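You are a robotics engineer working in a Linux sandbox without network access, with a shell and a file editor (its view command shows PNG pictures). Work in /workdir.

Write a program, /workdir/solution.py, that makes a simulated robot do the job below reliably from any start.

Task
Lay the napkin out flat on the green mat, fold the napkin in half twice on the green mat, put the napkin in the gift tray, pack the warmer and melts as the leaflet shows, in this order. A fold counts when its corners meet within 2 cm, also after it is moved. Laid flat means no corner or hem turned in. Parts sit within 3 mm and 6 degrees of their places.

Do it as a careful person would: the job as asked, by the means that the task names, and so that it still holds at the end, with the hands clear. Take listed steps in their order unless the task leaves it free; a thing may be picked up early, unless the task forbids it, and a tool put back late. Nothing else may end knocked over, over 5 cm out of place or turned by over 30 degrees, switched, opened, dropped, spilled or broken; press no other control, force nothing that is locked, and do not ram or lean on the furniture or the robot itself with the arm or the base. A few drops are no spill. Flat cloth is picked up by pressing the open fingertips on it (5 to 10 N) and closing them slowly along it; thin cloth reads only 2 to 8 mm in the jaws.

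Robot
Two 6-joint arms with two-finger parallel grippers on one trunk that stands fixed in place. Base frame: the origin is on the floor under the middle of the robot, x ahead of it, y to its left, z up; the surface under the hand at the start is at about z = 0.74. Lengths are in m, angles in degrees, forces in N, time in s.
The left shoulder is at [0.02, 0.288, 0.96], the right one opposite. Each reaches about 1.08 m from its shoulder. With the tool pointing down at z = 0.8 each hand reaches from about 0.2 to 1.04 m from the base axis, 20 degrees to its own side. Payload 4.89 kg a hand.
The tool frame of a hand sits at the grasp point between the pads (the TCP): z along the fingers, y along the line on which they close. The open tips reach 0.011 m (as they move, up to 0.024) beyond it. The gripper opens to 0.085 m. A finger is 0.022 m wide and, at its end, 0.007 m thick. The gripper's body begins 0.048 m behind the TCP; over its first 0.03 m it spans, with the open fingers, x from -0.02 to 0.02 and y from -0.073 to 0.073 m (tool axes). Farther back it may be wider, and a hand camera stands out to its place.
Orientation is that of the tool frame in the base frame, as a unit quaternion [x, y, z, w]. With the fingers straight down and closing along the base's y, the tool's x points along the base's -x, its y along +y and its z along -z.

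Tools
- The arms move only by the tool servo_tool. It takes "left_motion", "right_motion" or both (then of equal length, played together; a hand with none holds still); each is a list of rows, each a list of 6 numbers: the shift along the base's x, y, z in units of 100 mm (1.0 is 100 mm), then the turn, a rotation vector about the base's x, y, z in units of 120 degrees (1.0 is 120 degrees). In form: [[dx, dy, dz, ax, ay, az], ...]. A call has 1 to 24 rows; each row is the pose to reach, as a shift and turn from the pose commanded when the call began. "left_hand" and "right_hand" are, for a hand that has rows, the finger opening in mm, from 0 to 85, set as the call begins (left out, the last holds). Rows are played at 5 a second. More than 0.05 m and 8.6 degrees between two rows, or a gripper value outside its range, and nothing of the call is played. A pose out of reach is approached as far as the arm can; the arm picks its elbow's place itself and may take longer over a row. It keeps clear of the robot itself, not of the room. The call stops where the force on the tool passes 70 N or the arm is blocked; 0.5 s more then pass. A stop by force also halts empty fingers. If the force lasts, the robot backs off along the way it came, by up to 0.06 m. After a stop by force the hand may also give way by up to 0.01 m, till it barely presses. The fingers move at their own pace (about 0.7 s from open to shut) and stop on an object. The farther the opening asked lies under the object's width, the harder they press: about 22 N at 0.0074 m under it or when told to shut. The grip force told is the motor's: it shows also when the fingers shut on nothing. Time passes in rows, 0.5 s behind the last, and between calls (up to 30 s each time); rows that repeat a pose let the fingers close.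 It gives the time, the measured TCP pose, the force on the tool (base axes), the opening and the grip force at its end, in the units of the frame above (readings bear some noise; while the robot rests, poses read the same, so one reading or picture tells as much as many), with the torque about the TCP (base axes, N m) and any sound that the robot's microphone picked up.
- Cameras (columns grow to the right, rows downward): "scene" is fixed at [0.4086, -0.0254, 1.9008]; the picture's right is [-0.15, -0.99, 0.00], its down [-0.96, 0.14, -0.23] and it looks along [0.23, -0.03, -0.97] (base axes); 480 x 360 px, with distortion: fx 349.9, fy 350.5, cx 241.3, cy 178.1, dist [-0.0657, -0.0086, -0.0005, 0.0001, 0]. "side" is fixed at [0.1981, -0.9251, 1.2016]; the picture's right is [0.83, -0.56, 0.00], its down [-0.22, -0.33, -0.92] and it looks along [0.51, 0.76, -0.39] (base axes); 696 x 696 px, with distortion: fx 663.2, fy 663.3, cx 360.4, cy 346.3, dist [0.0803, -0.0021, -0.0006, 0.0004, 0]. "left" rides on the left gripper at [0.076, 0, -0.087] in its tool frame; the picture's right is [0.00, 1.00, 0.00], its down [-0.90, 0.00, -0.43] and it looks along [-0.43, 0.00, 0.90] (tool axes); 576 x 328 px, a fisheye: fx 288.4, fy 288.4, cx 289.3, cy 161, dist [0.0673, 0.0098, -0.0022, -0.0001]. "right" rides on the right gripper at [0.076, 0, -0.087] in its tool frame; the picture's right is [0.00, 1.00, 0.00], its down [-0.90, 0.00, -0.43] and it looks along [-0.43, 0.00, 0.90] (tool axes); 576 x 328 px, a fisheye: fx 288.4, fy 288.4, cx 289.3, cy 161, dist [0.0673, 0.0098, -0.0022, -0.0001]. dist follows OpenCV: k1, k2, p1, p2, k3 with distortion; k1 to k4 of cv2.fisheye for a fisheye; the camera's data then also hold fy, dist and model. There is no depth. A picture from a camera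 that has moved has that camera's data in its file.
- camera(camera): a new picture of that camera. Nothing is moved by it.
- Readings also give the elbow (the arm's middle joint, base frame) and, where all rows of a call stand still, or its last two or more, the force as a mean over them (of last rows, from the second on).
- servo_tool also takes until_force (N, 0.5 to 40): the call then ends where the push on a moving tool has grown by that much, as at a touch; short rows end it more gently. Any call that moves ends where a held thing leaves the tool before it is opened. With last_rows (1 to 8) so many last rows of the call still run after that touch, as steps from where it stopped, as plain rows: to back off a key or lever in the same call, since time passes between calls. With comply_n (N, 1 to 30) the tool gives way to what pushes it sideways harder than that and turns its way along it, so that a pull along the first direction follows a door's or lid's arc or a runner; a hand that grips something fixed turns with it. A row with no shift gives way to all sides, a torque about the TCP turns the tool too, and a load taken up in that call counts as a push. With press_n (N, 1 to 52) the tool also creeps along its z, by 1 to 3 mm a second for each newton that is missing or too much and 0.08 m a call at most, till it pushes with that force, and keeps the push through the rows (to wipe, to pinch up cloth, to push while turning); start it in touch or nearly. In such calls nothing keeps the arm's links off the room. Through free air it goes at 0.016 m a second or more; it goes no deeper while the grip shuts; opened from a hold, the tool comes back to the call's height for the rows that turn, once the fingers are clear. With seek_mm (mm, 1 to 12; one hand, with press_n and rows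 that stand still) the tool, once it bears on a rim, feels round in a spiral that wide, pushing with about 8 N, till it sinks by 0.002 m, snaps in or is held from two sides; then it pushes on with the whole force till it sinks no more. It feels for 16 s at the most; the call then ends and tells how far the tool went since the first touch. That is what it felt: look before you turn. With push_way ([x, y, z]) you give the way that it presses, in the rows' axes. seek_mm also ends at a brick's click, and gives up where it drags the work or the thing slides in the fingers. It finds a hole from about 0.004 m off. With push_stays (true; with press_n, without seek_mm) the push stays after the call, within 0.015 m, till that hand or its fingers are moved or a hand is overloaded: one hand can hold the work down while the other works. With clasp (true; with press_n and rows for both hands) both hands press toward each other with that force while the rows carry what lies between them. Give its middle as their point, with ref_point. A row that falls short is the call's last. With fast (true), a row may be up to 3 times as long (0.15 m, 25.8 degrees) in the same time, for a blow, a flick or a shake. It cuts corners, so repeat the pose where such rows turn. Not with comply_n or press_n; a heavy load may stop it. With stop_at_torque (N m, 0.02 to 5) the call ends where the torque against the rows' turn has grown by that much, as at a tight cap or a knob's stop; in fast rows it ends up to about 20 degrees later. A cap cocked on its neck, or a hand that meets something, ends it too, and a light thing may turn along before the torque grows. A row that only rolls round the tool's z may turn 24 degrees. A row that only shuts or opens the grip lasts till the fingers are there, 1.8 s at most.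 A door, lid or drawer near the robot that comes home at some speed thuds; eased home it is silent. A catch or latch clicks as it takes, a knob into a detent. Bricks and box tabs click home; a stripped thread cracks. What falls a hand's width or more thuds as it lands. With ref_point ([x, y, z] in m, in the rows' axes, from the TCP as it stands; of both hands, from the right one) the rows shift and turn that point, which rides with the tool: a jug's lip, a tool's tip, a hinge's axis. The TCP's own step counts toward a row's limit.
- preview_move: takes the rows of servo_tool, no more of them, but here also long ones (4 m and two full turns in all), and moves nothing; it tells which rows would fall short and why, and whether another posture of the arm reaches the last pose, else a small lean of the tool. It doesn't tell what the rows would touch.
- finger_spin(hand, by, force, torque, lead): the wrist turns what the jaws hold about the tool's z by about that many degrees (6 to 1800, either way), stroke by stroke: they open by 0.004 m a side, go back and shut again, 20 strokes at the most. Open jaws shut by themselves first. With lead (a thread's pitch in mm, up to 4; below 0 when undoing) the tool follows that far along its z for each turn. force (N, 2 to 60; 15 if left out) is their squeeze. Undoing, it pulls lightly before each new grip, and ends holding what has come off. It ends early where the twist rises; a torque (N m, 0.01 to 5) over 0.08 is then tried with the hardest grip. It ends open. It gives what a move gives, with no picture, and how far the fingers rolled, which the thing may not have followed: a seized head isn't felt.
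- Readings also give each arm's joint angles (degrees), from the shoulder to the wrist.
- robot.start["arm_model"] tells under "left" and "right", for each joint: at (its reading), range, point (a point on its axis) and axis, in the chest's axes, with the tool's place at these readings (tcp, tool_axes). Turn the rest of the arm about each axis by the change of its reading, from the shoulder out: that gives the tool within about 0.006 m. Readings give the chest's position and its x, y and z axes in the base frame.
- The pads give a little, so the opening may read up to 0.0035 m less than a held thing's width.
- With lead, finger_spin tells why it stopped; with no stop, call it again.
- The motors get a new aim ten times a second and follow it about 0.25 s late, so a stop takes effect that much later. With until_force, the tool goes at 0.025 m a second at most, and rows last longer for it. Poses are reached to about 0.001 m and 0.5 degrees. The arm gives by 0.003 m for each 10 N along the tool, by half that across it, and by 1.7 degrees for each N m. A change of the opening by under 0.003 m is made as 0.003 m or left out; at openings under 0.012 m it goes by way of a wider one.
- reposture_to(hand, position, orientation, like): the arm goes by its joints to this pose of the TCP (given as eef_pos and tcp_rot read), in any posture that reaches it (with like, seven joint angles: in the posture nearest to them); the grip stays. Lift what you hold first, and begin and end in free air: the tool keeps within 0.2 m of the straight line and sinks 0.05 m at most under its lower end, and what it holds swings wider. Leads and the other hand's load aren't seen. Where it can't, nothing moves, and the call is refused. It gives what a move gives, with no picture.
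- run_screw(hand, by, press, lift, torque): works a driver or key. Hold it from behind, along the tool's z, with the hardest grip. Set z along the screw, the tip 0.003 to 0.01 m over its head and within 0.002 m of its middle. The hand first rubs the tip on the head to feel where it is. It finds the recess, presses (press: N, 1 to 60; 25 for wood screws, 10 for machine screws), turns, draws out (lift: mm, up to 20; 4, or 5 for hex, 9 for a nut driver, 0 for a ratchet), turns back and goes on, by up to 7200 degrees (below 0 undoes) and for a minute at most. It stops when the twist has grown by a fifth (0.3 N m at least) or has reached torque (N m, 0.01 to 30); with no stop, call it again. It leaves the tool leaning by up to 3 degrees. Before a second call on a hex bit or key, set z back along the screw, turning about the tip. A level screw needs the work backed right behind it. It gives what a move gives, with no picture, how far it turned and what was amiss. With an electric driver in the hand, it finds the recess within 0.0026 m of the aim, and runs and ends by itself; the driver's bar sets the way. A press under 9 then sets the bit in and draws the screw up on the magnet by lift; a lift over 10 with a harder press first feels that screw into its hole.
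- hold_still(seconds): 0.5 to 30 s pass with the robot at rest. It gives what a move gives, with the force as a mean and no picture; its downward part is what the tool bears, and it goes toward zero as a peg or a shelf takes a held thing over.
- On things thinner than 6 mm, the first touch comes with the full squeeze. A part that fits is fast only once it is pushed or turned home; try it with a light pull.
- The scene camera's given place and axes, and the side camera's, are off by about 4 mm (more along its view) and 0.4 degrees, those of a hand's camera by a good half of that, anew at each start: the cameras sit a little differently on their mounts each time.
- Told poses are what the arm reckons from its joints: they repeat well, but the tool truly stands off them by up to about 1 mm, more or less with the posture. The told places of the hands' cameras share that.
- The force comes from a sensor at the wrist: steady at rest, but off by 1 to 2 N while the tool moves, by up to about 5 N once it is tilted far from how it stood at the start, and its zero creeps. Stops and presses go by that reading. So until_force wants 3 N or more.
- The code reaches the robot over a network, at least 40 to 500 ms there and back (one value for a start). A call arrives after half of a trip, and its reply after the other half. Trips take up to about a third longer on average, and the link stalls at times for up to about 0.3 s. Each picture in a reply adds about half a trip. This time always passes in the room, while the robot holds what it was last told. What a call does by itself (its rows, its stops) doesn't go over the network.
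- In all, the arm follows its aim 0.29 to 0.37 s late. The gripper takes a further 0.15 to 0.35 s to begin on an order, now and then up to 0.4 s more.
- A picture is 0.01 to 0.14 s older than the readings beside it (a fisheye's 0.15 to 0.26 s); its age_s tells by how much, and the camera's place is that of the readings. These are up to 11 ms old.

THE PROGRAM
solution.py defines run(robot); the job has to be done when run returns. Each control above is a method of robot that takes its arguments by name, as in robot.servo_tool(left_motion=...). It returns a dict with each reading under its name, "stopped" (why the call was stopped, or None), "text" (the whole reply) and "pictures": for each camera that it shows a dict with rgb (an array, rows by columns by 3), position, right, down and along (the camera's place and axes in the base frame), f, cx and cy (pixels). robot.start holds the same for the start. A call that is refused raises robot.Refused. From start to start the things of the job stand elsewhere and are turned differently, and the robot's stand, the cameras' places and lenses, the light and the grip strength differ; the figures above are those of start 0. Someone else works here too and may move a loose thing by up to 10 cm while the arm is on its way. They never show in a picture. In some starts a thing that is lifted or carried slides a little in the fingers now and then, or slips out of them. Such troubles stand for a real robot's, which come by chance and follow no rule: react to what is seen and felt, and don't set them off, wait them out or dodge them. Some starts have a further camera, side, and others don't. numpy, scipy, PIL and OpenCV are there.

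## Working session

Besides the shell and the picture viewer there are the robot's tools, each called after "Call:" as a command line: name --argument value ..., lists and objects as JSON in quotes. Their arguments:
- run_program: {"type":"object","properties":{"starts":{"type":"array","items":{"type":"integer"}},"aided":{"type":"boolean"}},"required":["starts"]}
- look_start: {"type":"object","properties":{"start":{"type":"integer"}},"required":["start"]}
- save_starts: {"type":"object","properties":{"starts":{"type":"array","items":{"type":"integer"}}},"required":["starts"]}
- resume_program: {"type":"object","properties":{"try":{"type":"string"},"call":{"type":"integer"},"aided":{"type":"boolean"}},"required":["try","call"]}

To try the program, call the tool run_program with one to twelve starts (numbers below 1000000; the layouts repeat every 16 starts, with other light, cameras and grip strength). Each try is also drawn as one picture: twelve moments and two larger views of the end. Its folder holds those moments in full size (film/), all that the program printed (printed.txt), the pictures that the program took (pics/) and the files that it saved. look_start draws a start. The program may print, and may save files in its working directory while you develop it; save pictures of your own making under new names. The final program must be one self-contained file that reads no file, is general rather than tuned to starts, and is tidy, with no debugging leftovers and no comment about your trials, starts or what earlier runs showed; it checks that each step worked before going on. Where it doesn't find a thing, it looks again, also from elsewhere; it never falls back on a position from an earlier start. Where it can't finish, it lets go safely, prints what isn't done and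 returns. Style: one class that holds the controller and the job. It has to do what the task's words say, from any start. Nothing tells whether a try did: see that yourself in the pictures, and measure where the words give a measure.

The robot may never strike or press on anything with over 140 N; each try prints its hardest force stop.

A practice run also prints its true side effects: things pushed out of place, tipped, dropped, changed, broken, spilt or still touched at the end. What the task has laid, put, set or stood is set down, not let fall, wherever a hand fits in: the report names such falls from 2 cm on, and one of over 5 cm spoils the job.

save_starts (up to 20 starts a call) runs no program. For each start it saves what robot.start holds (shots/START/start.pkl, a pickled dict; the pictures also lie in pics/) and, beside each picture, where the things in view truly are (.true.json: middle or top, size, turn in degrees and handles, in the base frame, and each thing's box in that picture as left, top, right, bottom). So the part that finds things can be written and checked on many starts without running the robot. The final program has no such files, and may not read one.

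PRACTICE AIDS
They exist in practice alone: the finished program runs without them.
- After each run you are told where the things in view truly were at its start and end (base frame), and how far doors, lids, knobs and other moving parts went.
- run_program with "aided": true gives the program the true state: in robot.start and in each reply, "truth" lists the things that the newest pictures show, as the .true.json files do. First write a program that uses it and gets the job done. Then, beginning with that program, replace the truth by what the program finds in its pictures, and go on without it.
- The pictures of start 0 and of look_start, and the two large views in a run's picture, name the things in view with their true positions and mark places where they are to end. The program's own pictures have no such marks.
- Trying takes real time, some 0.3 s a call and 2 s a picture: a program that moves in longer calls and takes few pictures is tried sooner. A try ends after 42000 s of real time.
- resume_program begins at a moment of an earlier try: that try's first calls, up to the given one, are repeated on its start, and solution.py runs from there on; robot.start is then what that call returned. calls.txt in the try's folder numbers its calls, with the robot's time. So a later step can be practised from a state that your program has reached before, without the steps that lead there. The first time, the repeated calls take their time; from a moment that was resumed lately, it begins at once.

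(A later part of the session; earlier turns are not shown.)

```bash
cd /workdir; ls runs | tail -15; grep " P \|bevel" runs/064_start*/log.txt | cut -c1-220 | head -150
```

```text
063_start206
063_start207
063_start208
063_start209
063_start210
063_start211
063_start212
064_start213
064_start214
064_start215
064_start216
064_start217
064_start218
064_start219
064_start220
runs/064_start213/log.txt:[33s c38.6] bevel orange melt 15.34
runs/064_start213/log.txt:[33s c38.6] P orange melt stance [887.4, -314.5, 764.5] tilt 1 [(np.float64(0.88), 1, -105), (np.float64(0.88), 1, -108), (np.float64(0.87), 1, -96)] TRUE [0.888, -0.315, 0.762] 0 err [-0.6, 0.5
runs/064_start213/log.txt:[33s c38.6] P orange melt SETUP 1
runs/064_start213/log.txt:[37s c42.9] P orange melt last [885.8, -315.0, 763.5] tilt 180 0.85 TRUE [0.888, -0.315, 0.762] 0 err [-2.2, -0.0, 1.5]
runs/064_start213/log.txt:[62s c68.3] P orange melt stance [758.3, -405.0, 769.5] tilt 90 [(np.float64(0.91), 90, 16), (np.float64(0.91), 89, 15), (np.float64(0.59), 86, -167), (np.float64(0.54), 90, -159), (np.float64(0
runs/064_start213/log.txt:[62s c68.3] P orange melt SETUP 2
runs/064_start213/log.txt:[66s c73.4] P orange melt last [755.1, -405.8, 769.5] tilt 90 0.67 TRUE [0.759, -0.405, 0.767] 90 err [-3.9, -0.8, 2.5]
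runs/064_start213/log.txt:[83s c89.5] P orange melt PACK
runs/064_start213/log.txt:[92s c98.8] bevel orange melt 1.65
runs/064_start213/log.txt:[92s c98.8] P orange melt stance [755.5, -404.9, 763.1] tilt 180 [(np.float64(0.83), 1, -66), (np.float64(0.83), 1, -68), (np.float64(0.83), 1, -73), (np.float64(0.82), 1, -8), (np.float64(0.81)
runs/064_start213/log.txt:[97s c104.6] P orange melt last [756.0, -404.9, 763.1] tilt 180 0.84 TRUE [0.756, -0.405, 0.762] 180 err [-0.0, 0.1, 1.1]
runs/064_start213/log.txt:[121s c129.0] P orange melt stance [756.6, -412.9, 769.6] tilt 89 [(np.float64(0.82), 91, -19), (np.float64(0.81), 90, -17), (np.float64(0.8), 90, 161), (np.float64(0.67), 88, 163), (np.float64(
runs/064_start213/log.txt:[126s c134.9] P orange melt last [754.9, -412.3, 769.6] tilt 89 0.81 TRUE [0.757, -0.413, 0.767] 90 err [-2.1, 0.7, 2.6]
runs/064_start213/log.txt:[149s c159.1] bevel orange melt 14.92
runs/064_start213/log.txt:[149s c159.1] P orange melt stance [715.3, -408.0, 764.4] tilt 1 [(np.float64(0.9), 1, -111), (np.float64(0.89), 1, -110), (np.float64(0.89), 1, -118)] TRUE [0.716, -0.408, 0.762] 0 err [-0.7, 0
runs/064_start213/log.txt:[154s c163.7] P orange melt last [715.2, -407.7, 764.4] tilt 1 0.85 TRUE [0.716, -0.408, 0.762] 0 err [-0.8, 0.3, 2.4]
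runs/064_start213/log.txt:[176s c187.7] bevel orange melt 19.09
runs/064_start213/log.txt:[176s c187.7] P orange melt stance [805.0, -240.6, 763.3] tilt 1 [(np.float64(0.7), 1, -178), (np.float64(0.69), 1, 167), (np.float64(0.51), 10, -95)] TRUE [0.805, -0.241, 0.762] 0 err [-0.0, 0.
runs/064_start213/log.txt:[182s c194.2] P orange melt last [804.8, -241.2, 763.3] tilt 1 0.72 TRUE [0.805, -0.241, 0.762] 0 err [-0.2, -0.2, 1.3]
runs/064_start213/log.txt:[194s c204.4] P orange melt held [871.1, -126.2, 834.1] tilt 2 [ 0.5  0.4 -1.2] TRUE [0.871, -0.126, 0.833] 0 err [0.1, -0.2, 1.1]
runs/064_start213/log.txt:[212s c222.4] P orange melt check [862.0, -127.3, 775.9] tilt 6 [-0.2 -0.9  0.4] 0.54 TRUE [0.862, -0.126, 0.775] 0 err [-0.0, -1.3, 0.9]
runs/064_start213/log.txt:[227s c239.2] P orange melt check [862.3, -127.2, 775.7] tilt 6 [ 0.1 -0.9  0.2] 0.52 TRUE [0.862, -0.126, 0.775] 0 err [0.3, -1.2, 0.7]
runs/064_start213/log.txt:[231s c244.0] P orange melt last [862.8, -126.4, 775.7] tilt 6 0.65 TRUE [0.862, -0.126, 0.775] 0 err [0.8, -0.4, 0.7]
runs/064_start213/log.txt:[240s c251.7] P orange melt held [871.9, -126.3, 814.0] tilt 0 [-0.1  0.1 -0.1] TRUE [0.872, -0.127, 0.813] 1 err [-0.1, 0.7, 1.0]
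runs/064_start213/log.txt:[257s c268.6] P orange melt check [862.9, -127.1, 775.3] tilt 6 [ 0.8 -1.2 -0.2] 0.6 TRUE [0.863, -0.126, 0.775] 0 err [-0.1, -1.1, 0.3]
runs/064_start213/log.txt:[271s c285.2] P orange melt check [862.5, -127.2, 775.3] tilt 6 [ 0.4 -1.2 -0.2] 0.54 TRUE [0.863, -0.126, 0.775] 0 err [-0.5, -1.2, 0.3]
runs/064_start213/log.txt:[280s c295.8] bevel purple melt 10.9
runs/064_start213/log.txt:[280s c295.8] P purple melt stance [715.5, -314.5, 764.3] tilt 1 [(np.float64(0.86), 1, -88), (np.float64(0.86), 1, -90), (np.float64(0.86), 1, -91)] TRUE [0.716, -0.315, 0.762] 0 err [-0.5, 0.5
runs/064_start213/log.txt:[280s c295.8] P purple melt SETUP 1
runs/064_start213/log.txt:[283s c299.8] P purple melt last [714.2, -315.7, 763.3] tilt 180 0.87 TRUE [0.716, -0.315, 0.762] 0 err [-1.8, -0.7, 1.3]
runs/064_start213/log.txt:[310s c325.7] P purple melt stance [761.4, -405.5, 768.1] tilt 90 [(np.float64(0.9), 90, 44), (np.float64(0.59), 86, -136), (np.float64(0.47), 93, -49), (np.float64(0.42), 32, 168), (np.float64(
runs/064_start213/log.txt:[310s c325.7] P purple melt SETUP 2
runs/064_start213/log.txt:[314s c330.5] P purple melt last [759.4, -406.9, 768.1] tilt 90 0.71 TRUE [0.762, -0.406, 0.767] 90 err [-2.6, -0.9, 1.1]
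runs/064_start213/log.txt:[331s c346.6] P purple melt PACK
runs/064_start213/log.txt:[340s c356.4] bevel purple melt 0.69
runs/064_start213/log.txt:[340s c356.4] P purple melt stance [756.3, -401.3, 762.6] tilt 180 [(np.float64(0.87), 1, 112), (np.float64(0.86), 1, 137), (np.float64(0.84), 0, 171), (np.float64(0.84), 0, -114), (np.float64(0
runs/064_start213/log.txt:[345s c362.8] P purple melt last [756.6, -401.8, 762.6] tilt 180 0.88 TRUE [0.757, -0.402, 0.762] 180 err [-0.4, 0.2, 0.6]
runs/064_start213/log.txt:[368s c386.7] P purple melt stance [756.9, -411.3, 769.7] tilt 92 [(np.float64(0.84), 88, -46), (np.float64(0.81), 88, 135), (np.float64(0.55), 96, 46), (np.float64(0.51), 129, 25), (np.float64(
runs/064_start213/log.txt:[374s c393.3] P purple melt last [755.7, -409.9, 769.7] tilt 92 0.78 TRUE [0.757, -0.411, 0.767] 90 err [-1.3, 1.1, 2.7]
runs/064_start213/log.txt:[396s c417.6] bevel purple melt 10.39
runs/064_start213/log.txt:[396s c417.6] P purple melt stance [755.3, -408.8, 763.7] tilt 1 [(np.float64(0.87), 1, -140), (np.float64(0.86), 1, -144), (np.float64(0.86), 1, -158)] TRUE [0.755, -0.409, 0.762] 0 err [0.3, 0
runs/064_start213/log.txt:[401s c422.9] P purple melt last [755.2, -408.8, 763.7] tilt 1 0.8 TRUE [0.755, -0.409, 0.762] 0 err [0.2, 0.2, 1.7]
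runs/064_start213/log.txt:[411s c432.8] P purple melt held [873.3, -177.6, 832.8] tilt 1 [-1.2  0.1 -0.6] TRUE [0.873, -0.178, 0.833] 0 err [0.3, 0.4, -0.2]
runs/064_start213/log.txt:[429s c450.4] P purple melt check [862.7, -177.7, 777.1] tilt 2 [0.5 0.4 1.6] 0.71 TRUE [0.863, -0.178, 0.775] 0 err [-0.3, 0.3, 2.1]
runs/064_start214/log.txt:[34s c41.1] bevel green melt 7.02
runs/064_start214/log.txt:[34s c41.1] P green melt stance [677.4, -222.1, 763.5] tilt 1 [(np.float64(0.89), 1, 159), (np.float64(0.88), 1, 155), (np.float64(0.87), 1, 157)] TRUE [0.679, -0.222, 0.762] 0 err [-1.6, -0.1, 
runs/064_start214/log.txt:[34s c41.1] P green melt SETUP 1
runs/064_start214/log.txt:[38s c45.5] P green melt last [676.6, -223.1, 762.5] tilt 180 0.89 TRUE [0.679, -0.222, 0.762] 0 err [-2.4, -1.1, 0.5]
runs/064_start214/log.txt:[65s c73.8] P green melt stance [586.4, -352.5, 768.1] tilt 90 [(np.float64(0.88), 90, 44), (np.float64(0.6), 87, -137), (np.float64(0.44), 26, -157), (np.float64(0.43), 25, -177), (np.float64(0
runs/064_start214/log.txt:[65s c73.8] P green melt SETUP 2
runs/064_start214/log.txt:[70s c79.1] P green melt last [584.6, -354.4, 768.1] tilt 90 0.73 TRUE [0.587, -0.353, 0.767] 90 err [-2.4, -1.4, 1.1]
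runs/064_start214/log.txt:[86s c96.5] P green melt PACK
runs/064_start214/log.txt:[95s c107.1] bevel green melt 0.56
runs/064_start214/log.txt:[95s c107.1] P green melt stance [585.3, -353.8, 761.7] tilt 180 [(np.float64(0.88), 1, -167), (np.float64(0.88), 1, -174), (np.float64(0.88), 1, -177)] TRUE [0.586, -0.354, 0.762] 180 err [-0.7
runs/064_start214/log.txt:[100s c112.5] P green melt last [586.1, -353.8, 761.7] tilt 180 0.79 TRUE [0.586, -0.354, 0.762] 180 err [0.1, 0.2, -0.3]
runs/064_start214/log.txt:[125s c139.1] P green melt stance [589.3, -355.5, 768.9] tilt 91 [(np.float64(0.82), 89, -13), (np.float64(0.79), 90, -14), (np.float64(0.72), 89, 165), (np.float64(0.67), 88, 168), (np.float64(
runs/064_start214/log.txt:[130s c145.1] P green melt last [587.9, -354.8, 768.9] tilt 91 0.76 TRUE [0.59, -0.355, 0.767] 90 err [-2.1, 0.2, 1.9]
runs/064_start214/log.txt:[149s c165.8] P green melt stance [587.8, -355.3, 768.6] tilt 91 [(np.float64(0.81), 89, -10), (np.float64(0.7), 92, -13), (np.float64(0.67), 88, 171), (np.float64(0.57), 134, 53), (np.float64(0
runs/064_start214/log.txt:[154s c171.8] P green melt last [586.6, -354.9, 768.6] tilt 91 0.77 TRUE [0.588, -0.355, 0.767] 90 err [-1.4, 0.1, 1.6]
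runs/064_start214/log.txt:[180s c198.7] bevel green melt 6.9
runs/064_start214/log.txt:[180s c198.7] P green melt stance [585.6, -359.2, 763.5] tilt 1 [(np.float64(0.88), 1, -159), (np.float64(0.88), 1, -161), (np.float64(0.87), 1, -162)] TRUE [0.586, -0.359, 0.762] 0 err [-0.4, -
runs/064_start214/log.txt:[185s c203.8] P green melt last [585.7, -359.0, 763.5] tilt 1 0.81 TRUE [0.586, -0.359, 0.762] 0 err [-0.3, -0.0, 1.5]
runs/064_start214/log.txt:[197s c214.3] P green melt held [770.0, -128.7, 813.1] tilt 14 [0.6 0.1 1.4] TRUE [0.772, -0.129, 0.809] 0 err [-2.0, 0.3, 4.1]
runs/064_start214/log.txt:[225s c238.3] P green melt check [760.0, -129.6, 775.6] tilt 1 [-0.  -0.6  0.1] 0.69 TRUE [0.761, -0.13, 0.775] 0 err [-1.0, 0.4, 0.6]
runs/064_start214/log.txt:[234s c249.8] bevel orange melt 10.73
runs/064_start214/log.txt:[234s c249.8] P orange melt stance [604.0, -279.2, 763.7] tilt 0 [(np.float64(0.87), 0, -152), (np.float64(0.86), 1, -151), (np.float64(0.86), 0, -149)] TRUE [0.605, -0.279, 0.762] 0 err [-1.0, 
runs/064_start214/log.txt:[234s c249.8] P orange melt SETUP 1
runs/064_start214/log.txt:[240s c256.6] P orange melt last [603.8, -277.4, 762.7] tilt 180 0.75 TRUE [0.605, -0.279, 0.762] 0 err [-1.2, 1.6, 0.7]
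runs/064_start214/log.txt:[265s c282.4] P orange melt stance [575.3, -326.9, 767.8] tilt 90 [(np.float64(0.94), 90, -76), (np.float64(0.86), 91, -73), (np.float64(0.71), 92, 104), (np.float64(0.57), 92, 109), (np.float64
runs/064_start214/log.txt:[266s c282.4] P orange melt SETUP 2
runs/064_start214/log.txt:[271s c290.1] P orange melt last [575.0, -324.6, 767.8] tilt 90 0.84 TRUE [0.576, -0.327, 0.767] 90 err [-1.0, 2.4, 0.8]
runs/064_start214/log.txt:[287s c306.9] P orange melt PACK
runs/064_start214/log.txt:[295s c316.7] bevel orange melt 0.74
runs/064_start214/log.txt:[295s c316.7] P orange melt stance [581.7, -322.9, 762.4] tilt 180 [(np.float64(0.86), 1, -145), (np.float64(0.85), 1, -158), (np.float64(0.85), 1, -163)] TRUE [0.583, -0.323, 0.762] 180 err [-1
runs/064_start214/log.txt:[300s c322.1] P orange melt last [581.7, -322.8, 762.4] tilt 180 0.85 TRUE [0.583, -0.323, 0.762] 180 err [-1.3, 0.2, 0.4]
runs/064_start214/log.txt:[325s c348.3] P orange melt stance [586.0, -324.0, 768.9] tilt 90 [(np.float64(0.79), 90, -16), (np.float64(0.78), 89, 162), (np.float64(0.77), 91, -17), (np.float64(0.66), 87, 165), (np.float64
runs/064_start214/log.txt:[330s c354.6] P orange melt last [584.3, -323.3, 768.9] tilt 90 0.82 TRUE [0.587, -0.324, 0.767] 90 err [-2.7, 0.7, 1.9]
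runs/064_start214/log.txt:[355s c380.7] bevel orange melt 8.54
runs/064_start214/log.txt:[355s c380.7] P orange melt stance [585.2, -319.3, 763.5] tilt 1 [(np.float64(0.85), 1, -111), (np.float64(0.85), 1, -111), (np.float64(0.85), 1, -115)] TRUE [0.586, -0.319, 0.762] 0 err [-0.8, 
runs/064_start214/log.txt:[359s c385.7] P orange melt last [584.7, -319.2, 763.5] tilt 1 0.82 TRUE [0.586, -0.319, 0.762] 0 err [-1.3, -0.2, 1.5]
runs/064_start214/log.txt:[371s c396.5] P orange melt held [820.9, -77.5, 815.5] tilt 1 [-0.2 -0.3 -0.7] TRUE [0.822, -0.078, 0.815] 0 err [-1.1, 0.5, 0.5]
runs/064_start214/log.txt:[388s c415.1] P orange melt check [809.7, -78.4, 776.0] tilt 1 [-0.  -0.4  0.5] 0.71 TRUE [0.81, -0.079, 0.775] 0 err [-0.3, 0.6, 1.0]
runs/064_start215/log.txt:[30s c33.2] bevel pink melt 6.82
runs/064_start215/log.txt:[30s c33.2] P pink melt stance [654.0, -426.1, 764.3] tilt 1 [(np.float64(0.87), 1, -134), (np.float64(0.87), 1, -155), (np.float64(0.86), 1, -126)] TRUE [0.655, -0.426, 0.762] 0 err [-1.0, -0.1
runs/064_start215/log.txt:[30s c33.2] P pink melt SETUP 1
runs/064_start215/log.txt:[33s c37.6] P pink melt last [652.0, -425.2, 763.3] tilt 180 0.87 TRUE [0.655, -0.426, 0.762] 0 err [-3.0, 0.8, 1.3]
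runs/064_start215/log.txt:[56s c59.9] P pink melt stance [613.9, -512.7, 768.1] tilt 90 [(np.float64(0.84), 90, -17), (np.float64(0.83), 91, -19), (np.float64(0.5), 90, 170), (np.float64(0.48), 89, 156), (np.float64(0.48
runs/064_start215/log.txt:[56s c59.9] P pink melt SETUP 2
runs/064_start215/log.txt:[60s c65.2] P pink melt last [611.6, -512.0, 768.1] tilt 90 0.71 TRUE [0.615, -0.512, 0.767] 90 err [-3.4, 0.0, 1.1]
runs/064_start215/log.txt:[75s c79.7] P pink melt PACK
runs/064_start215/log.txt:[83s c87.5] bevel pink melt 0.58
runs/064_start215/log.txt:[83s c87.5] P pink melt stance [613.4, -507.8, 763.0] tilt 180 [(np.float64(0.87), 1, -89), (np.float64(0.87), 0, 98), (np.float64(0.87), 0, -131), (np.float64(0.87), 0, -136), (np.float64(0.86)
runs/064_start215/log.txt:[88s c92.7] P pink melt last [613.1, -507.5, 763.0] tilt 180 0.91 TRUE [0.614, -0.508, 0.762] 180 err [-0.9, 0.5, 1.0]
runs/064_start215/log.txt:[110s c114.9] P pink melt stance [615.0, -507.9, 769.1] tilt 89 [(np.float64(0.81), 91, -13), (np.float64(0.76), 92, -16), (np.float64(0.63), 88, 161), (np.float64(0.55), 86, 170), (np.float64(0
runs/064_start215/log.txt:[115s c120.0] P pink melt last [612.9, -507.4, 769.1] tilt 89 0.73 TRUE [0.615, -0.507, 0.767] 90 err [-2.1, -0.4, 2.1]
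runs/064_start215/log.txt:[136s c142.3] bevel pink melt 5.55
runs/064_start215/log.txt:[136s c142.3] P pink melt stance [612.2, -507.1, 764.0] tilt 1 [(np.float64(0.87), 1, -93), (np.float64(0.87), 1, -99), (np.float64(0.87), 0, -102)] TRUE [0.613, -0.507, 0.762] 0 err [-0.8, -0.1
runs/064_start215/log.txt:[140s c146.4] P pink melt last [611.7, -507.2, 764.0] tilt 1 0.88 TRUE [0.613, -0.507, 0.762] 0 err [-1.3, -0.2, 2.0]
runs/064_start215/log.txt:[150s c155.4] P pink melt held [721.0, -226.8, 811.5] tilt 1 [-0.9 -0.6  2.7] TRUE [0.722, -0.226, 0.811] 1 err [-1.0, -0.8, 0.5]
runs/064_start215/log.txt:[174s c175.8] P pink melt check [710.2, -228.3, 776.5] tilt 1 [-0.1 -1.2  1. ] 0.71 TRUE [0.711, -0.228, 0.775] 0 err [-0.8, -0.3, 1.5]
runs/064_start215/log.txt:[182s c185.3] bevel green melt 4.93
runs/064_start215/log.txt:[182s c185.3] P green melt stance [597.4, -374.2, 763.4] tilt 1 [(np.float64(0.89), 1, -173), (np.float64(0.89), 1, -175), (np.float64(0.89), 1, -175)] TRUE [0.598, -0.374, 0.762] 0 err [-0.6, -
runs/064_start215/log.txt:[182s c185.3] P green melt SETUP 1
runs/064_start215/log.txt:[185s c188.7] P green melt last [596.4, -375.4, 762.4] tilt 180 0.86 TRUE [0.598, -0.374, 0.762] 0 err [-1.6, -1.4, 0.4]
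runs/064_start215/log.txt:[212s c213.4] bevel green melt 5.58
runs/064_start215/log.txt:[212s c213.4] P green melt stance [527.0, -398.4, 763.6] tilt 1 [(np.float64(0.89), 1, -172), (np.float64(0.89), 1, -179), (np.float64(0.88), 1, -176)] TRUE [0.528, -0.398, 0.762] 0 err [-1.0, -
runs/064_start215/log.txt:[212s c213.4] P green melt PACK
runs/064_start215/log.txt:[220s c222.4] bevel green melt 5.46
runs/064_start215/log.txt:[220s c222.4] P green melt stance [526.8, -398.6, 764.0] tilt 2 [(np.float64(0.89), 2, 172), (np.float64(0.88), 2, 178), (np.float64(0.88), 2, 173)] TRUE [0.528, -0.398, 0.762] 0 err [-1.2, -0.6
runs/064_start215/log.txt:[224s c226.2] P green melt last [526.7, -398.6, 764.0] tilt 2 0.87 TRUE [0.528, -0.398, 0.762] 0 err [-1.3, -0.6, 2.0]
runs/064_start215/log.txt:[243s c243.4] bevel green melt 5.42
runs/064_start215/log.txt:[243s c243.4] P green melt stance [527.5, -397.9, 763.5] tilt 1 [(np.float64(0.88), 1, 173), (np.float64(0.88), 1, -176), (np.float64(0.87), 1, 171)] TRUE [0.528, -0.398, 0.762] 0 err [-0.5, 0.1
runs/064_start215/log.txt:[247s c247.4] P green melt last [527.1, -398.2, 763.5] tilt 1 0.89 TRUE [0.528, -0.398, 0.762] 0 err [-0.9, -0.2, 1.5]
runs/064_start215/log.txt:[264s c264.4] bevel green melt 4.98
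runs/064_start215/log.txt:[264s c264.4] P green melt stance [527.4, -397.8, 763.9] tilt 1 [(np.float64(0.87), 1, -138), (np.float64(0.87), 1, -158), (np.float64(0.86), 1, -149)] TRUE [0.528, -0.397, 0.762] 0 err [-0.6, -
runs/064_start215/log.txt:[268s c268.5] P green melt last [527.1, -397.6, 763.9] tilt 1 0.87 TRUE [0.528, -0.397, 0.762] 0 err [-0.9, -0.6, 1.9]
runs/064_start215/log.txt:[283s c284.7] bevel green melt 5.48
runs/064_start215/log.txt:[283s c284.7] P green melt stance [527.4, -397.8, 763.8] tilt 1 [(np.float64(0.87), 1, -167), (np.float64(0.86), 2, -164), (np.float64(0.86), 1, -169)] TRUE [0.528, -0.397, 0.762] 0 err [-0.6, -
runs/064_start215/log.txt:[286s c288.7] P green melt last [527.5, -398.0, 763.8] tilt 1 0.84 TRUE [0.528, -0.397, 0.762] 0 err [-0.5, -1.0, 1.8]
runs/064_start215/log.txt:[301s c304.8] bevel green melt 5.65
runs/064_start215/log.txt:[301s c304.8] P green melt stance [528.0, -397.9, 763.5] tilt 2 [(np.float64(0.86), 2, -159), (np.float64(0.86), 2, -166), (np.float64(0.85), 2, -159)] TRUE [0.529, -0.398, 0.762] 0 err [-1.0, 0
runs/064_start215/log.txt:[305s c308.9] P green melt last [528.0, -398.1, 763.5] tilt 2 0.86 TRUE [0.529, -0.398, 0.762] 0 err [-1.0, -0.1, 1.5]
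runs/064_start215/log.txt:[320s c325.0] bevel green melt 5.61
runs/064_start215/log.txt:[320s c325.0] P green melt stance [528.1, -397.1, 763.4] tilt 1 [(np.float64(0.88), 1, -139), (np.float64(0.87), 1, -151), (np.float64(0.87), 1, -155)] TRUE [0.529, -0.397, 0.762] 0 err [-0.9, -
runs/064_start215/log.txt:[323s c329.0] P green melt last [528.1, -397.4, 763.4] tilt 1 0.88 TRUE [0.529, -0.397, 0.762] 0 err [-0.9, -0.4, 1.4]
runs/064_start215/log.txt:[340s c345.4] bevel green melt 5.54
runs/064_start215/log.txt:[340s c345.4] P green melt stance [528.3, -397.4, 763.0] tilt 1 [(np.float64(0.85), 1, -154), (np.float64(0.85), 1, -162), (np.float64(0.84), 1, -170)] TRUE [0.529, -0.397, 0.762] 0 err [-0.7, -
runs/064_start215/log.txt:[344s c349.5] P green melt last [528.4, -397.7, 763.0] tilt 1 0.89 TRUE [0.529, -0.397, 0.762] 0 err [-0.6, -0.7, 1.0]
runs/064_start215/log.txt:[359s c365.8] bevel green melt 5.51
runs/064_start215/log.txt:[359s c365.8] P green melt stance [528.4, -397.3, 763.4] tilt 1 [(np.float64(0.86), 1, -149), (np.float64(0.86), 1, -151), (np.float64(0.86), 1, -152)] TRUE [0.529, -0.397, 0.762] 0 err [-0.6, -
runs/064_start215/log.txt:[363s c369.7] P green melt last [528.5, -397.1, 763.4] tilt 1 0.86 TRUE [0.529, -0.397, 0.762] 0 err [-0.5, -0.1, 1.4]
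runs/064_start216/log.txt:[29s c33.2] bevel purple melt 6.16
runs/064_start216/log.txt:[29s c33.2] P purple melt stance [521.6, -449.0, 763.4] tilt 1 [(np.float64(0.9), 1, -161), (np.float64(0.89), 1, -163), (np.float64(0.89), 1, -164)] TRUE [0.521, -0.449, 0.762] 0 err [0.6, 0.0,
runs/064_start216/log.txt:[29s c33.2] P purple melt SETUP 1
runs/064_start216/log.txt:[33s c37.7] P purple melt last [520.2, -448.4, 762.4] tilt 180 0.89 TRUE [0.521, -0.449, 0.762] 0 err [-0.8, 0.6, 0.4]
runs/064_start216/log.txt:[55s c60.5] P purple melt stance [611.9, -502.5, 767.5] tilt 90 [(np.float64(0.91), 90, -15), (np.float64(0.9), 89, -13), (np.float64(0.63), 87, 168), (np.float64(0.54), 90, 159), (np.float64(0.
runs/064_start216/log.txt:[56s c60.5] P purple melt SETUP 2
runs/064_start216/log.txt:[60s c65.7] P purple melt last [609.9, -501.9, 767.5] tilt 90 0.82 TRUE [0.611, -0.502, 0.767] 90 err [-1.1, 0.1, 0.5]
runs/064_start216/log.txt:[74s c80.3] P purple melt PACK
runs/064_start216/log.txt:[82s c88.3] bevel purple melt 0.68
runs/064_start216/log.txt:[82s c88.3] P purple melt stance [609.3, -508.6, 761.8] tilt 180 [(np.float64(0.9), 1, 149), (np.float64(0.89), 1, 163), (np.float64(0.88), 1, 147)] TRUE [0.609, -0.508, 0.762] 180 err [0.3, -0.
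runs/064_start216/log.txt:[86s c93.4] P purple melt last [609.9, -508.9, 761.8] tilt 180 0.84 TRUE [0.609, -0.508, 0.762] 180 err [0.9, -0.9, -0.2]
runs/064_start216/log.txt:[108s c116.1] P purple melt stance [603.6, -516.5, 768.0] tilt 88 [(np.float64(0.83), 88, 132), (np.float64(0.82), 88, -48), (np.float64(0.58), 104, 40), (np.float64(0.49), 138, 11), (np.float64
runs/064_start216/log.txt:[113s c122.1] P purple melt last [603.0, -515.7, 768.0] tilt 88 0.8 TRUE [0.603, -0.517, 0.767] 90 err [0.0, 1.3, 1.0]
runs/064_start216/log.txt:[134s c144.7] bevel purple melt 4.77
runs/064_start216/log.txt:[134s c144.7] P purple melt stance [606.7, -511.1, 763.5] tilt 2 [(np.float64(0.89), 2, -166), (np.float64(0.89), 2, -167), (np.float64(0.89), 2, -168)] TRUE [0.606, -0.511, 0.762] 0 err [0.7, -
runs/064_start216/log.txt:[138s c149.2] P purple melt last [606.8, -511.0, 763.5] tilt 2 0.82 TRUE [0.606, -0.511, 0.762] 0 err [0.8, -0.0, 1.5]
runs/064_start216/log.txt:[147s c158.1] P purple melt held [721.7, -279.1, 835.0] tilt 2 [ 1.1 -0.3 -2.2] TRUE [0.722, -0.279, 0.832] 0 err [-0.3, -0.1, 3.0]
runs/064_start216/log.txt:[162s c174.1] P purple melt check [712.5, -278.6, 776.2] tilt 2 [-0.2  0.3  0.7] 0.7 TRUE [0.712, -0.279, 0.775] 0 err [0.5, 0.4, 1.2]
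runs/064_start216/log.txt:[170s c183.6] bevel orange melt 5.5
```

```bash
cd /workdir; cat mk.sh; ls src; wc -l src/*; diff -r src_v2 src
```

```text
#!/bin/sh
cd /workdir; python3 - "$1" <<'P'
import sys,ast,re
r=lambda n: open(f'src/{n}.py').read()
h=r('a_head'); i=h.index('\n\ndef unit'); p=r('a2_parts'); j=p.index('\n\ndef circle')
s=h[:i]+p[:j]+h[i:].rstrip('\n')+'\n'+p[j:]+''.join(r(n) for n in ('b_motion','c_cloth_vision','d_cloth','e_parts_vision','f_pack','g_job'))
if sys.argv[1]!='final': s+=r('z_dev')+r('x_common')+r(sys.argv[1])
else:
    s=''.join(l for l in s.splitlines(True) if not re.match(r'\s*self\.(note|w|report|describe)\(|\s*self\.fits =',l) and not l.rstrip().endswith('#D'))
    s=re.sub(r'\n*(    # -{20,})',r'\n\n\1',s); s=re.sub(r'\n{3,}(    \S)',r'\n\n\1',s); s=s.rstrip('\n')+'\n'
ast.parse(s); open('solution.py','w').write(s)
P
a2_parts.py
a_head.py
b_motion.py
c_cloth_vision.py
d_cloth.py
e_parts_vision.py
f_pack.py
g_job.py
run1.py
run10.py
run11.py
run12.py
run13.py
run14.py
run15.py
run16.py
run17.py
run18.py
run19.py
run2.py
run20.py
run21.py
run22.py
run23.py
run24.py
run25.py
run26.py
run27.py
run28.py
run29.py
run3.py
run30.py
run31.py
run32.py
run33.py
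run34.py
run35.py
run36.py
run37.py
run38.py
run39.py
run4.py
run40.py
run41.py
run42.py
run43.py
run5.py
run6.py
run7.py
run8.py
run9.py
x_common.py
z_dev.py
   178 src/a2_parts.py
   103 src/a_head.py
   139 src/b_motion.py
   190 src/c_cloth_vision.py
   603 src/d_cloth.py
   113 src/e_parts_vision.py
   284 src/f_pack.py
   102 src/g_job.py
     5 src/run1.py
    35 src/run10.py
    31 src/run11.py
    13 src/run12.py
    34 src/run13.py
    36 src/run14.py
    30 src/run15.py
    15 src/run16.py
     9 src/run17.py
    30 src/run18.py
    19 src/run19.py
    28 src/run2.py
     7 src/run20.py
     6 src/run21.py
    25 src/run22.py
     9 src/run23.py
     6 src/run24.py
    37 src/run25.py
    71 src/run26.py
    59 src/run27.py
    17 src/run28.py
    12 src/run29.py
    13 src/run3.py
     8 src/run30.py
     4 src/run31.py
    11 src/run32.py
    18 src/run33.py
    11 src/run34.py
    11 src/run35.py
    10 src/run36.py
    50 src/run37.py
    21 src/run38.py
    25 src/run39.py
    19 src/run4.py
    17 src/run40.py
    15 src/run41.py
     9 src/run42.py
    15 src/run43.py
    27 src/run5.py
    26 src/run6.py
    31 src/run7.py
    33 src/run8.py
    34 src/run9.py
    70 src/x_common.py
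    58 src/z_dev.py
  2782 total
diff -r src_v2/b_motion.py src/b_motion.py
17a18
>         self.handled = set()
diff -r src_v2/e_parts_vision.py src/e_parts_vision.py
76a77,80
>         self.w("bevel", name, round(float(self.bevel_contrast(pics, state)), 2))
>         if tilt_of(state) < 9 and name.endswith("melt") and name in self.handled:
>             if self.bevel_contrast(pics, state) < 1.9:
>                 return state_at(state[:3] - 0.003 * UP[:3], [np.pi, 0.0, 0.0])
77a82,92
> 
>     @staticmethod
>     def bevel_contrast(pics, state):
>         """How plainly a standing melt shows the bevel round its top. Upside down it is flat up to its edge."""
>         steps = []
>         for pic in pics:
>             near_side = unit(heading(pic["position"][:2] - state[:2]) + np.arange(-90, 91, 7.5)).T
>             rings = np.pad(np.multiply.outer([0.008, 0.0115], near_side), ((0, 0), (0, 0), (0, 1))) + 0.0092 * UP[:3]
>             face, bevel = sample(pic["lab"], project(pic, state[:3] + rings))
>             steps.append(norm(bevel - face))
>         return np.mean(steps)
diff -r src_v2/f_pack.py src/f_pack.py
139a140
>         self.handled.add(name)
164,166c165,166
<         """Take a part that lies or leans, turn it up and set it down on a free spot of the board."""
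<         part, posts = PARTS[name], self.posts(loose)
<         tilt, way = min(tilt_of(state), 90.0), heading(axis_of(state))
---
>         """Turn a part up, or from its top onto its side, and set it down on a free spot of the board."""
>         part, posts, tilt = PARTS[name], self.posts(loose), min(tilt_of(state), 90.0)
168,170c168,172
<         plans = {wrap(way): (high, low), wrap(way + 180): (low, high)}
<         pose = self.roomiest([self.gripping(part, state, yaw, -first * unit(way), 0.007)
<                               for yaw, (first, _) in plans.items()], 2 * part.radius + 0.014, posts)
---
>         ways = [heading(axis_of(state))] if tilt_of(state) < 170 else range(105, 256, 30)
>         leans = {wrap(way + turn): (-first * unit(way), second * unit(way))
>                  for way in ways for turn, first, second in ((0, high, low), (180, low, high))}
>         pose = self.roomiest([self.gripping(part, state, yaw, first, 0.007) for yaw, (first, _) in leans.items()],
>                              2 * part.radius + 0.014, posts)
172c174
<         goals = [self.gripping(part, [*xy, BOARD + part.half + 0.005], pose[3], plans[pose[3]][1] * unit(way), 0.007)
---
>         goals = [self.gripping(part, [*xy, BOARD + part.half + 0.005], pose[3], leans[pose[3]][1], 0.007)
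176c178,179
<                                     + min((norm(posts[:, :2] - goal[:2]) - posts[:, 2]).min(), 0.07)), posts)
---
>                                     + min((norm(posts[:, :2] - goal[:2]) - posts[:, 2]).min(), 0.07)
>                                     - (not self.reaches("right", goal + 0.05 * UP))), posts)
Only in src: run43.py
```

```bash
cd /workdir; ./mk.sh final; python3 lint.py | tail -3; grep -h "bevel\|PACK\|RESULT\|packed" runs/064_start21[6-9]/log.txt runs/064_start220/log.txt | cut -c1-60 | tr '\n' ';' | sed 's/\[[0-9]*s c[0-9.]*\]//g'; echo; sed -n '/c222.4/,/c264.4/p' runs/064_start215/log.txt | cut -c1-230 | head -40
```

```text
undefined attrs {'profile'}
1673 lines; >120: 0 max 120
['WRIST_TURN = 173.0     # how far a hand turns either way from the plane of its arm', 'ARM_ROOM = 0.245       # how near a hand may come to the axis of its arm', 'TIP = 0.023            # how far nearly shut fingertips reach beyond the TCP', 'INSET = 0.027          # how far from its tip a corner is pinched', 'PATIENCE = 2600.0      # the clock time up to which a fold that is not neat is done again', 'NAPKIN_TIME = 3100.0   # the clock time after which the napkin is given up', 'CELL = 0.0015          # metres per pixel in top views of the mat', 'FINE = 0.0005          # the same in close views of the folded napkin', 'HEM_HELD = 0.033       # how far short of the far hem the fingers land in the second fold', 'FOLD_HELD = 0.062      # how much of the last fold is in the jaws on the way to the tray', 'BOARD_GREY = 95.0      # a view is scaled to show the board in this grey before white is looked for', "BLOCK = 0.772          # the top of the tray's socket block", "BAY = -0.047           # from the tray's middle to that of its bay, along x", "# profile and rims: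 circles (radius, height); hue and vivid: see likeness; seat: from the tray's middle;", "# mouth: the circle (radius, z) that the part goes into; hold: the fingertips' height on the part.", '            print("The robot refused a move:", refusal)', '        print("Not done: " + ", ".join(steps) if steps else "The gift tray is packed.", *self.doubts, sep="\\n")']
 bevel purple melt 6.16; P purple melt PACK; bevel purple melt 0.68; bevel purple melt 4.77; bevel orange melt 5.5; P orange melt PACK; bevel orange melt 0.51; bevel orange melt 4.58; bevel orange melt 13.43; P orange melt PACK; bevel orange melt 1.16; bevel orange melt 14.84; bevel green melt 4.25; P green melt PACK; bevel green melt 1.17; bevel green melt 1.3; bevel green melt 8.28; bevel green melt 5.88; bevel green melt 5.45; P green melt PACK; bevel green melt 5.81; bevel pink melt 7.28; P pink melt PACK; bevel pink melt 0.84; bevel pink melt 5.79; bevel pink melt 4.84; P pink melt PACK; bevel pink melt 0.66; bevel pink melt 4.73; bevel purple melt 5.95; P purple melt PACK; bevel purple melt 0.95; bevel purple melt 5.64; bevel purple melt 5.43; bevel purple melt 4.7; P purple melt PACK; bevel purple melt 3.89; bevel green melt 3.93; P green melt PACK; bevel green melt 0.79; bevel green melt 3.71;
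[219s c222.4]    servo_tool {'right_motion': 1}  |r [0.5267, -0.3985, 0.859][40.0, -0.0, 0.0] F[-0.3, -0.6, 0.1] w0.0849 g0.1
[220s c222.4]    look right 31
[220s c222.4] bevel green melt 5.46
[220s c222.4] P green melt stance [526.8, -398.6, 764.0] tilt 2 [(np.float64(0.89), 2, 172), (np.float64(0.88), 2, 178), (np.float64(0.88), 2, 173)] TRUE [0.528, -0.398, 0.762] 0 err [-1.2, -0.6, 2.0]
[222s c225.2]    servo_tool {'right_motion': 7, 'right_hand': 43.0}  |r [0.5265, -0.3983, 0.8094][0.0, -0.0, 0.0] F[-0.5, -0.5, 0.6] w0.0429 g0.1
[223s c226.2]    servo_tool {'right_motion': 1}  |r [0.5266, -0.3984, 0.8094][0.0, -0.0, 0.0] F[-0.5, -0.2, 0.5] w0.0429 g0.0
[224s c226.2]    look right 32
[224s c226.2] P green melt last [526.7, -398.6, 764.0] tilt 2 0.87 TRUE [0.528, -0.398, 0.762] 0 err [-1.3, -0.6, 2.0]
[226s c228.6]    servo_tool {'until_force': 8, 'right_motion': 6} STOP stopped in row 6 (right hand): the force on the tool changed by as much as was asked; the commanded pose now lies on the row's line, as far along as the tool g
[226s c228.6]       TEXT stopped in row 6 (right hand): the force on the tool changed by as much as was asked; the commanded pose now lies on the row's line, as far along as the tool got
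[227s c229.7]    servo_tool {'right_motion': 1}  |r [0.5268, -0.3988, 0.7923][-0.0, -0.0, 0.0] F[-0.1, -0.3, 0.6] w0.0429 g0.0
[231s c232.5]    servo_tool {'right_motion': 1, 'right_hand': 21.0} STOP stopped in row 1 (right hand): the held thing left the tool; the commanded pose is now the measured one |r [0.5272, -0.3988, 0.7971][-1.0, -0.0, 0.0] F[-0.6,
[231s c232.5]       TEXT stopped in row 1 (right hand): the held thing left the tool; the commanded pose is now the measured one
[233s c234.1]    servo_tool {'right_motion': 1, 'right_hand': 33.5}  |r [0.5271, -0.3988, 0.796][-1.0, -0.0, -0.0] F[-0.4, -0.1, 0.6] w0.0339 g0.1
[236s c235.7]    servo_tool {'right_motion': 4}  |r [0.5269, -0.3988, 0.8312][-1.0, -0.0, -0.0] F[-0.5, -0.1, 0.1] w0.0339 g0.0
[237s c238.0]    servo_tool {'right_motion': 7, 'right_hand': 85.0}  |r [0.5268, -0.3986, 0.8599][-40.0, -0.0, -0.0] F[-0.3, -0.4, 0.2] w0.0849 g0.0
[238s c239.0]    servo_tool {'right_motion': 1}  |r [0.5269, -0.3986, 0.86][-40.0, -0.0, -0.0] F[-0.3, -0.5, 0.2] w0.0849 g0.0
[239s c239.0]    look right 33
[241s c242.3]    servo_tool {'right_motion': 11, 'right_hand': 85.0}  |r [0.5269, -0.3985, 0.8594][40.0, 0.0, 0.0] F[-0.5, -0.2, 0.1] w0.0849 g0.1
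[242s c243.4]    servo_tool {'right_motion': 1}  |r [0.5269, -0.3984, 0.8594][40.0, 0.0, 0.0] F[-0.4, -0.4, 0.1] w0.0849 g0.1
[242s c243.4]    look right 34
[243s c243.4] bevel green melt 5.42
[243s c243.4] P green melt stance [527.5, -397.9, 763.5] tilt 1 [(np.float64(0.88), 1, 173), (np.float64(0.88), 1, -176), (np.float64(0.87), 1, 171)] TRUE [0.528, -0.398, 0.762] 0 err [-0.5, 0.1, 1.5]
[245s c246.4]    servo_tool {'right_motion': 8, 'right_hand': 43.0}  |r [0.5277, -0.3983, 0.8086][-0.0, 0.0, 0.0] F[-0.4, -0.3, 0.1] w0.0435 g0.2
[246s c247.4]    servo_tool {'right_motion': 1}  |r [0.5276, -0.3982, 0.8087][-0.0, 0.0, 0.0] F[-0.5, -0.2, 0.4] w0.0435 g0.0
[247s c247.4]    look right 35
[247s c247.4] P green melt last [527.1, -398.2, 763.5] tilt 1 0.89 TRUE [0.528, -0.398, 0.762] 0 err [-0.9, -0.2, 1.5]
[249s c249.7]    servo_tool {'until_force': 8, 'right_motion': 6} STOP stopped in row 6 (right hand): the force on the tool changed by as much as was asked; the commanded pose now lies on the row's line, as far along as the tool g
[249s c249.7]       TEXT stopped in row 6 (right hand): the force on the tool changed by as much as was asked; the commanded pose now lies on the row's line, as far along as the tool got
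[250s c250.8]    servo_tool {'right_motion': 1}  |r [0.5274, -0.3981, 0.7924][-0.0, 0.0, 0.0] F[-0.4, -0.1, 0.4] w0.0435 g0.0
[253s c252.9]    servo_tool {'right_motion': 1, 'right_hand': 21.0}  |r [0.5277, -0.3985, 0.7968][0.0, 0.0, 0.0] F[-0.8, -1.6, 9.1] w0.0231 g0.1
[256s c255.0]    servo_tool {'right_motion': 1, 'right_hand': 33.5}  |r [0.5277, -0.398, 0.797][0.0, 0.0, 0.0] F[-0.5, -0.3, 0.2] w0.0336 g0.0
[257s c256.6]    servo_tool {'right_motion': 4}  |r [0.5272, -0.3979, 0.8274][0.0, 0.0, 0.0] F[-0.9, -0.5, 0.5] w0.0336 g0.1
[257s c256.6] SHORT right [-0.0, 0.0, -0.005, -0.0, 0.0, 0.0]
[258s c258.8]    servo_tool {'right_motion': 7}  |r [0.5274, -0.3978, 0.8588][-40.0, -0.0, 0.0] F[-0.7, -0.2, 0.1] w0.0336 g0.1
[259s c259.9]    servo_tool {'right_motion': 1}  |r [0.5277, -0.3979, 0.8589][-40.0, -0.0, 0.0] F[-0.6, -0.3, -0.1] w0.0336 g0.1
[260s c259.9]    look right 36
[262s c263.4]    servo_tool {'right_motion': 12, 'right_hand': 85.0}  |r [0.5274, -0.3983, 0.8589][40.0, -0.0, 0.0] F[-0.3, -0.4, 0.5] w0.0852 g0.0
[263s c264.4]    servo_tool {'right_motion': 1}  |r [0.5274, -0.3983, 0.8589][40.0, 0.0, 0.0] F[-0.2, -0.5, 0.7] w0.0852 g0.1
```

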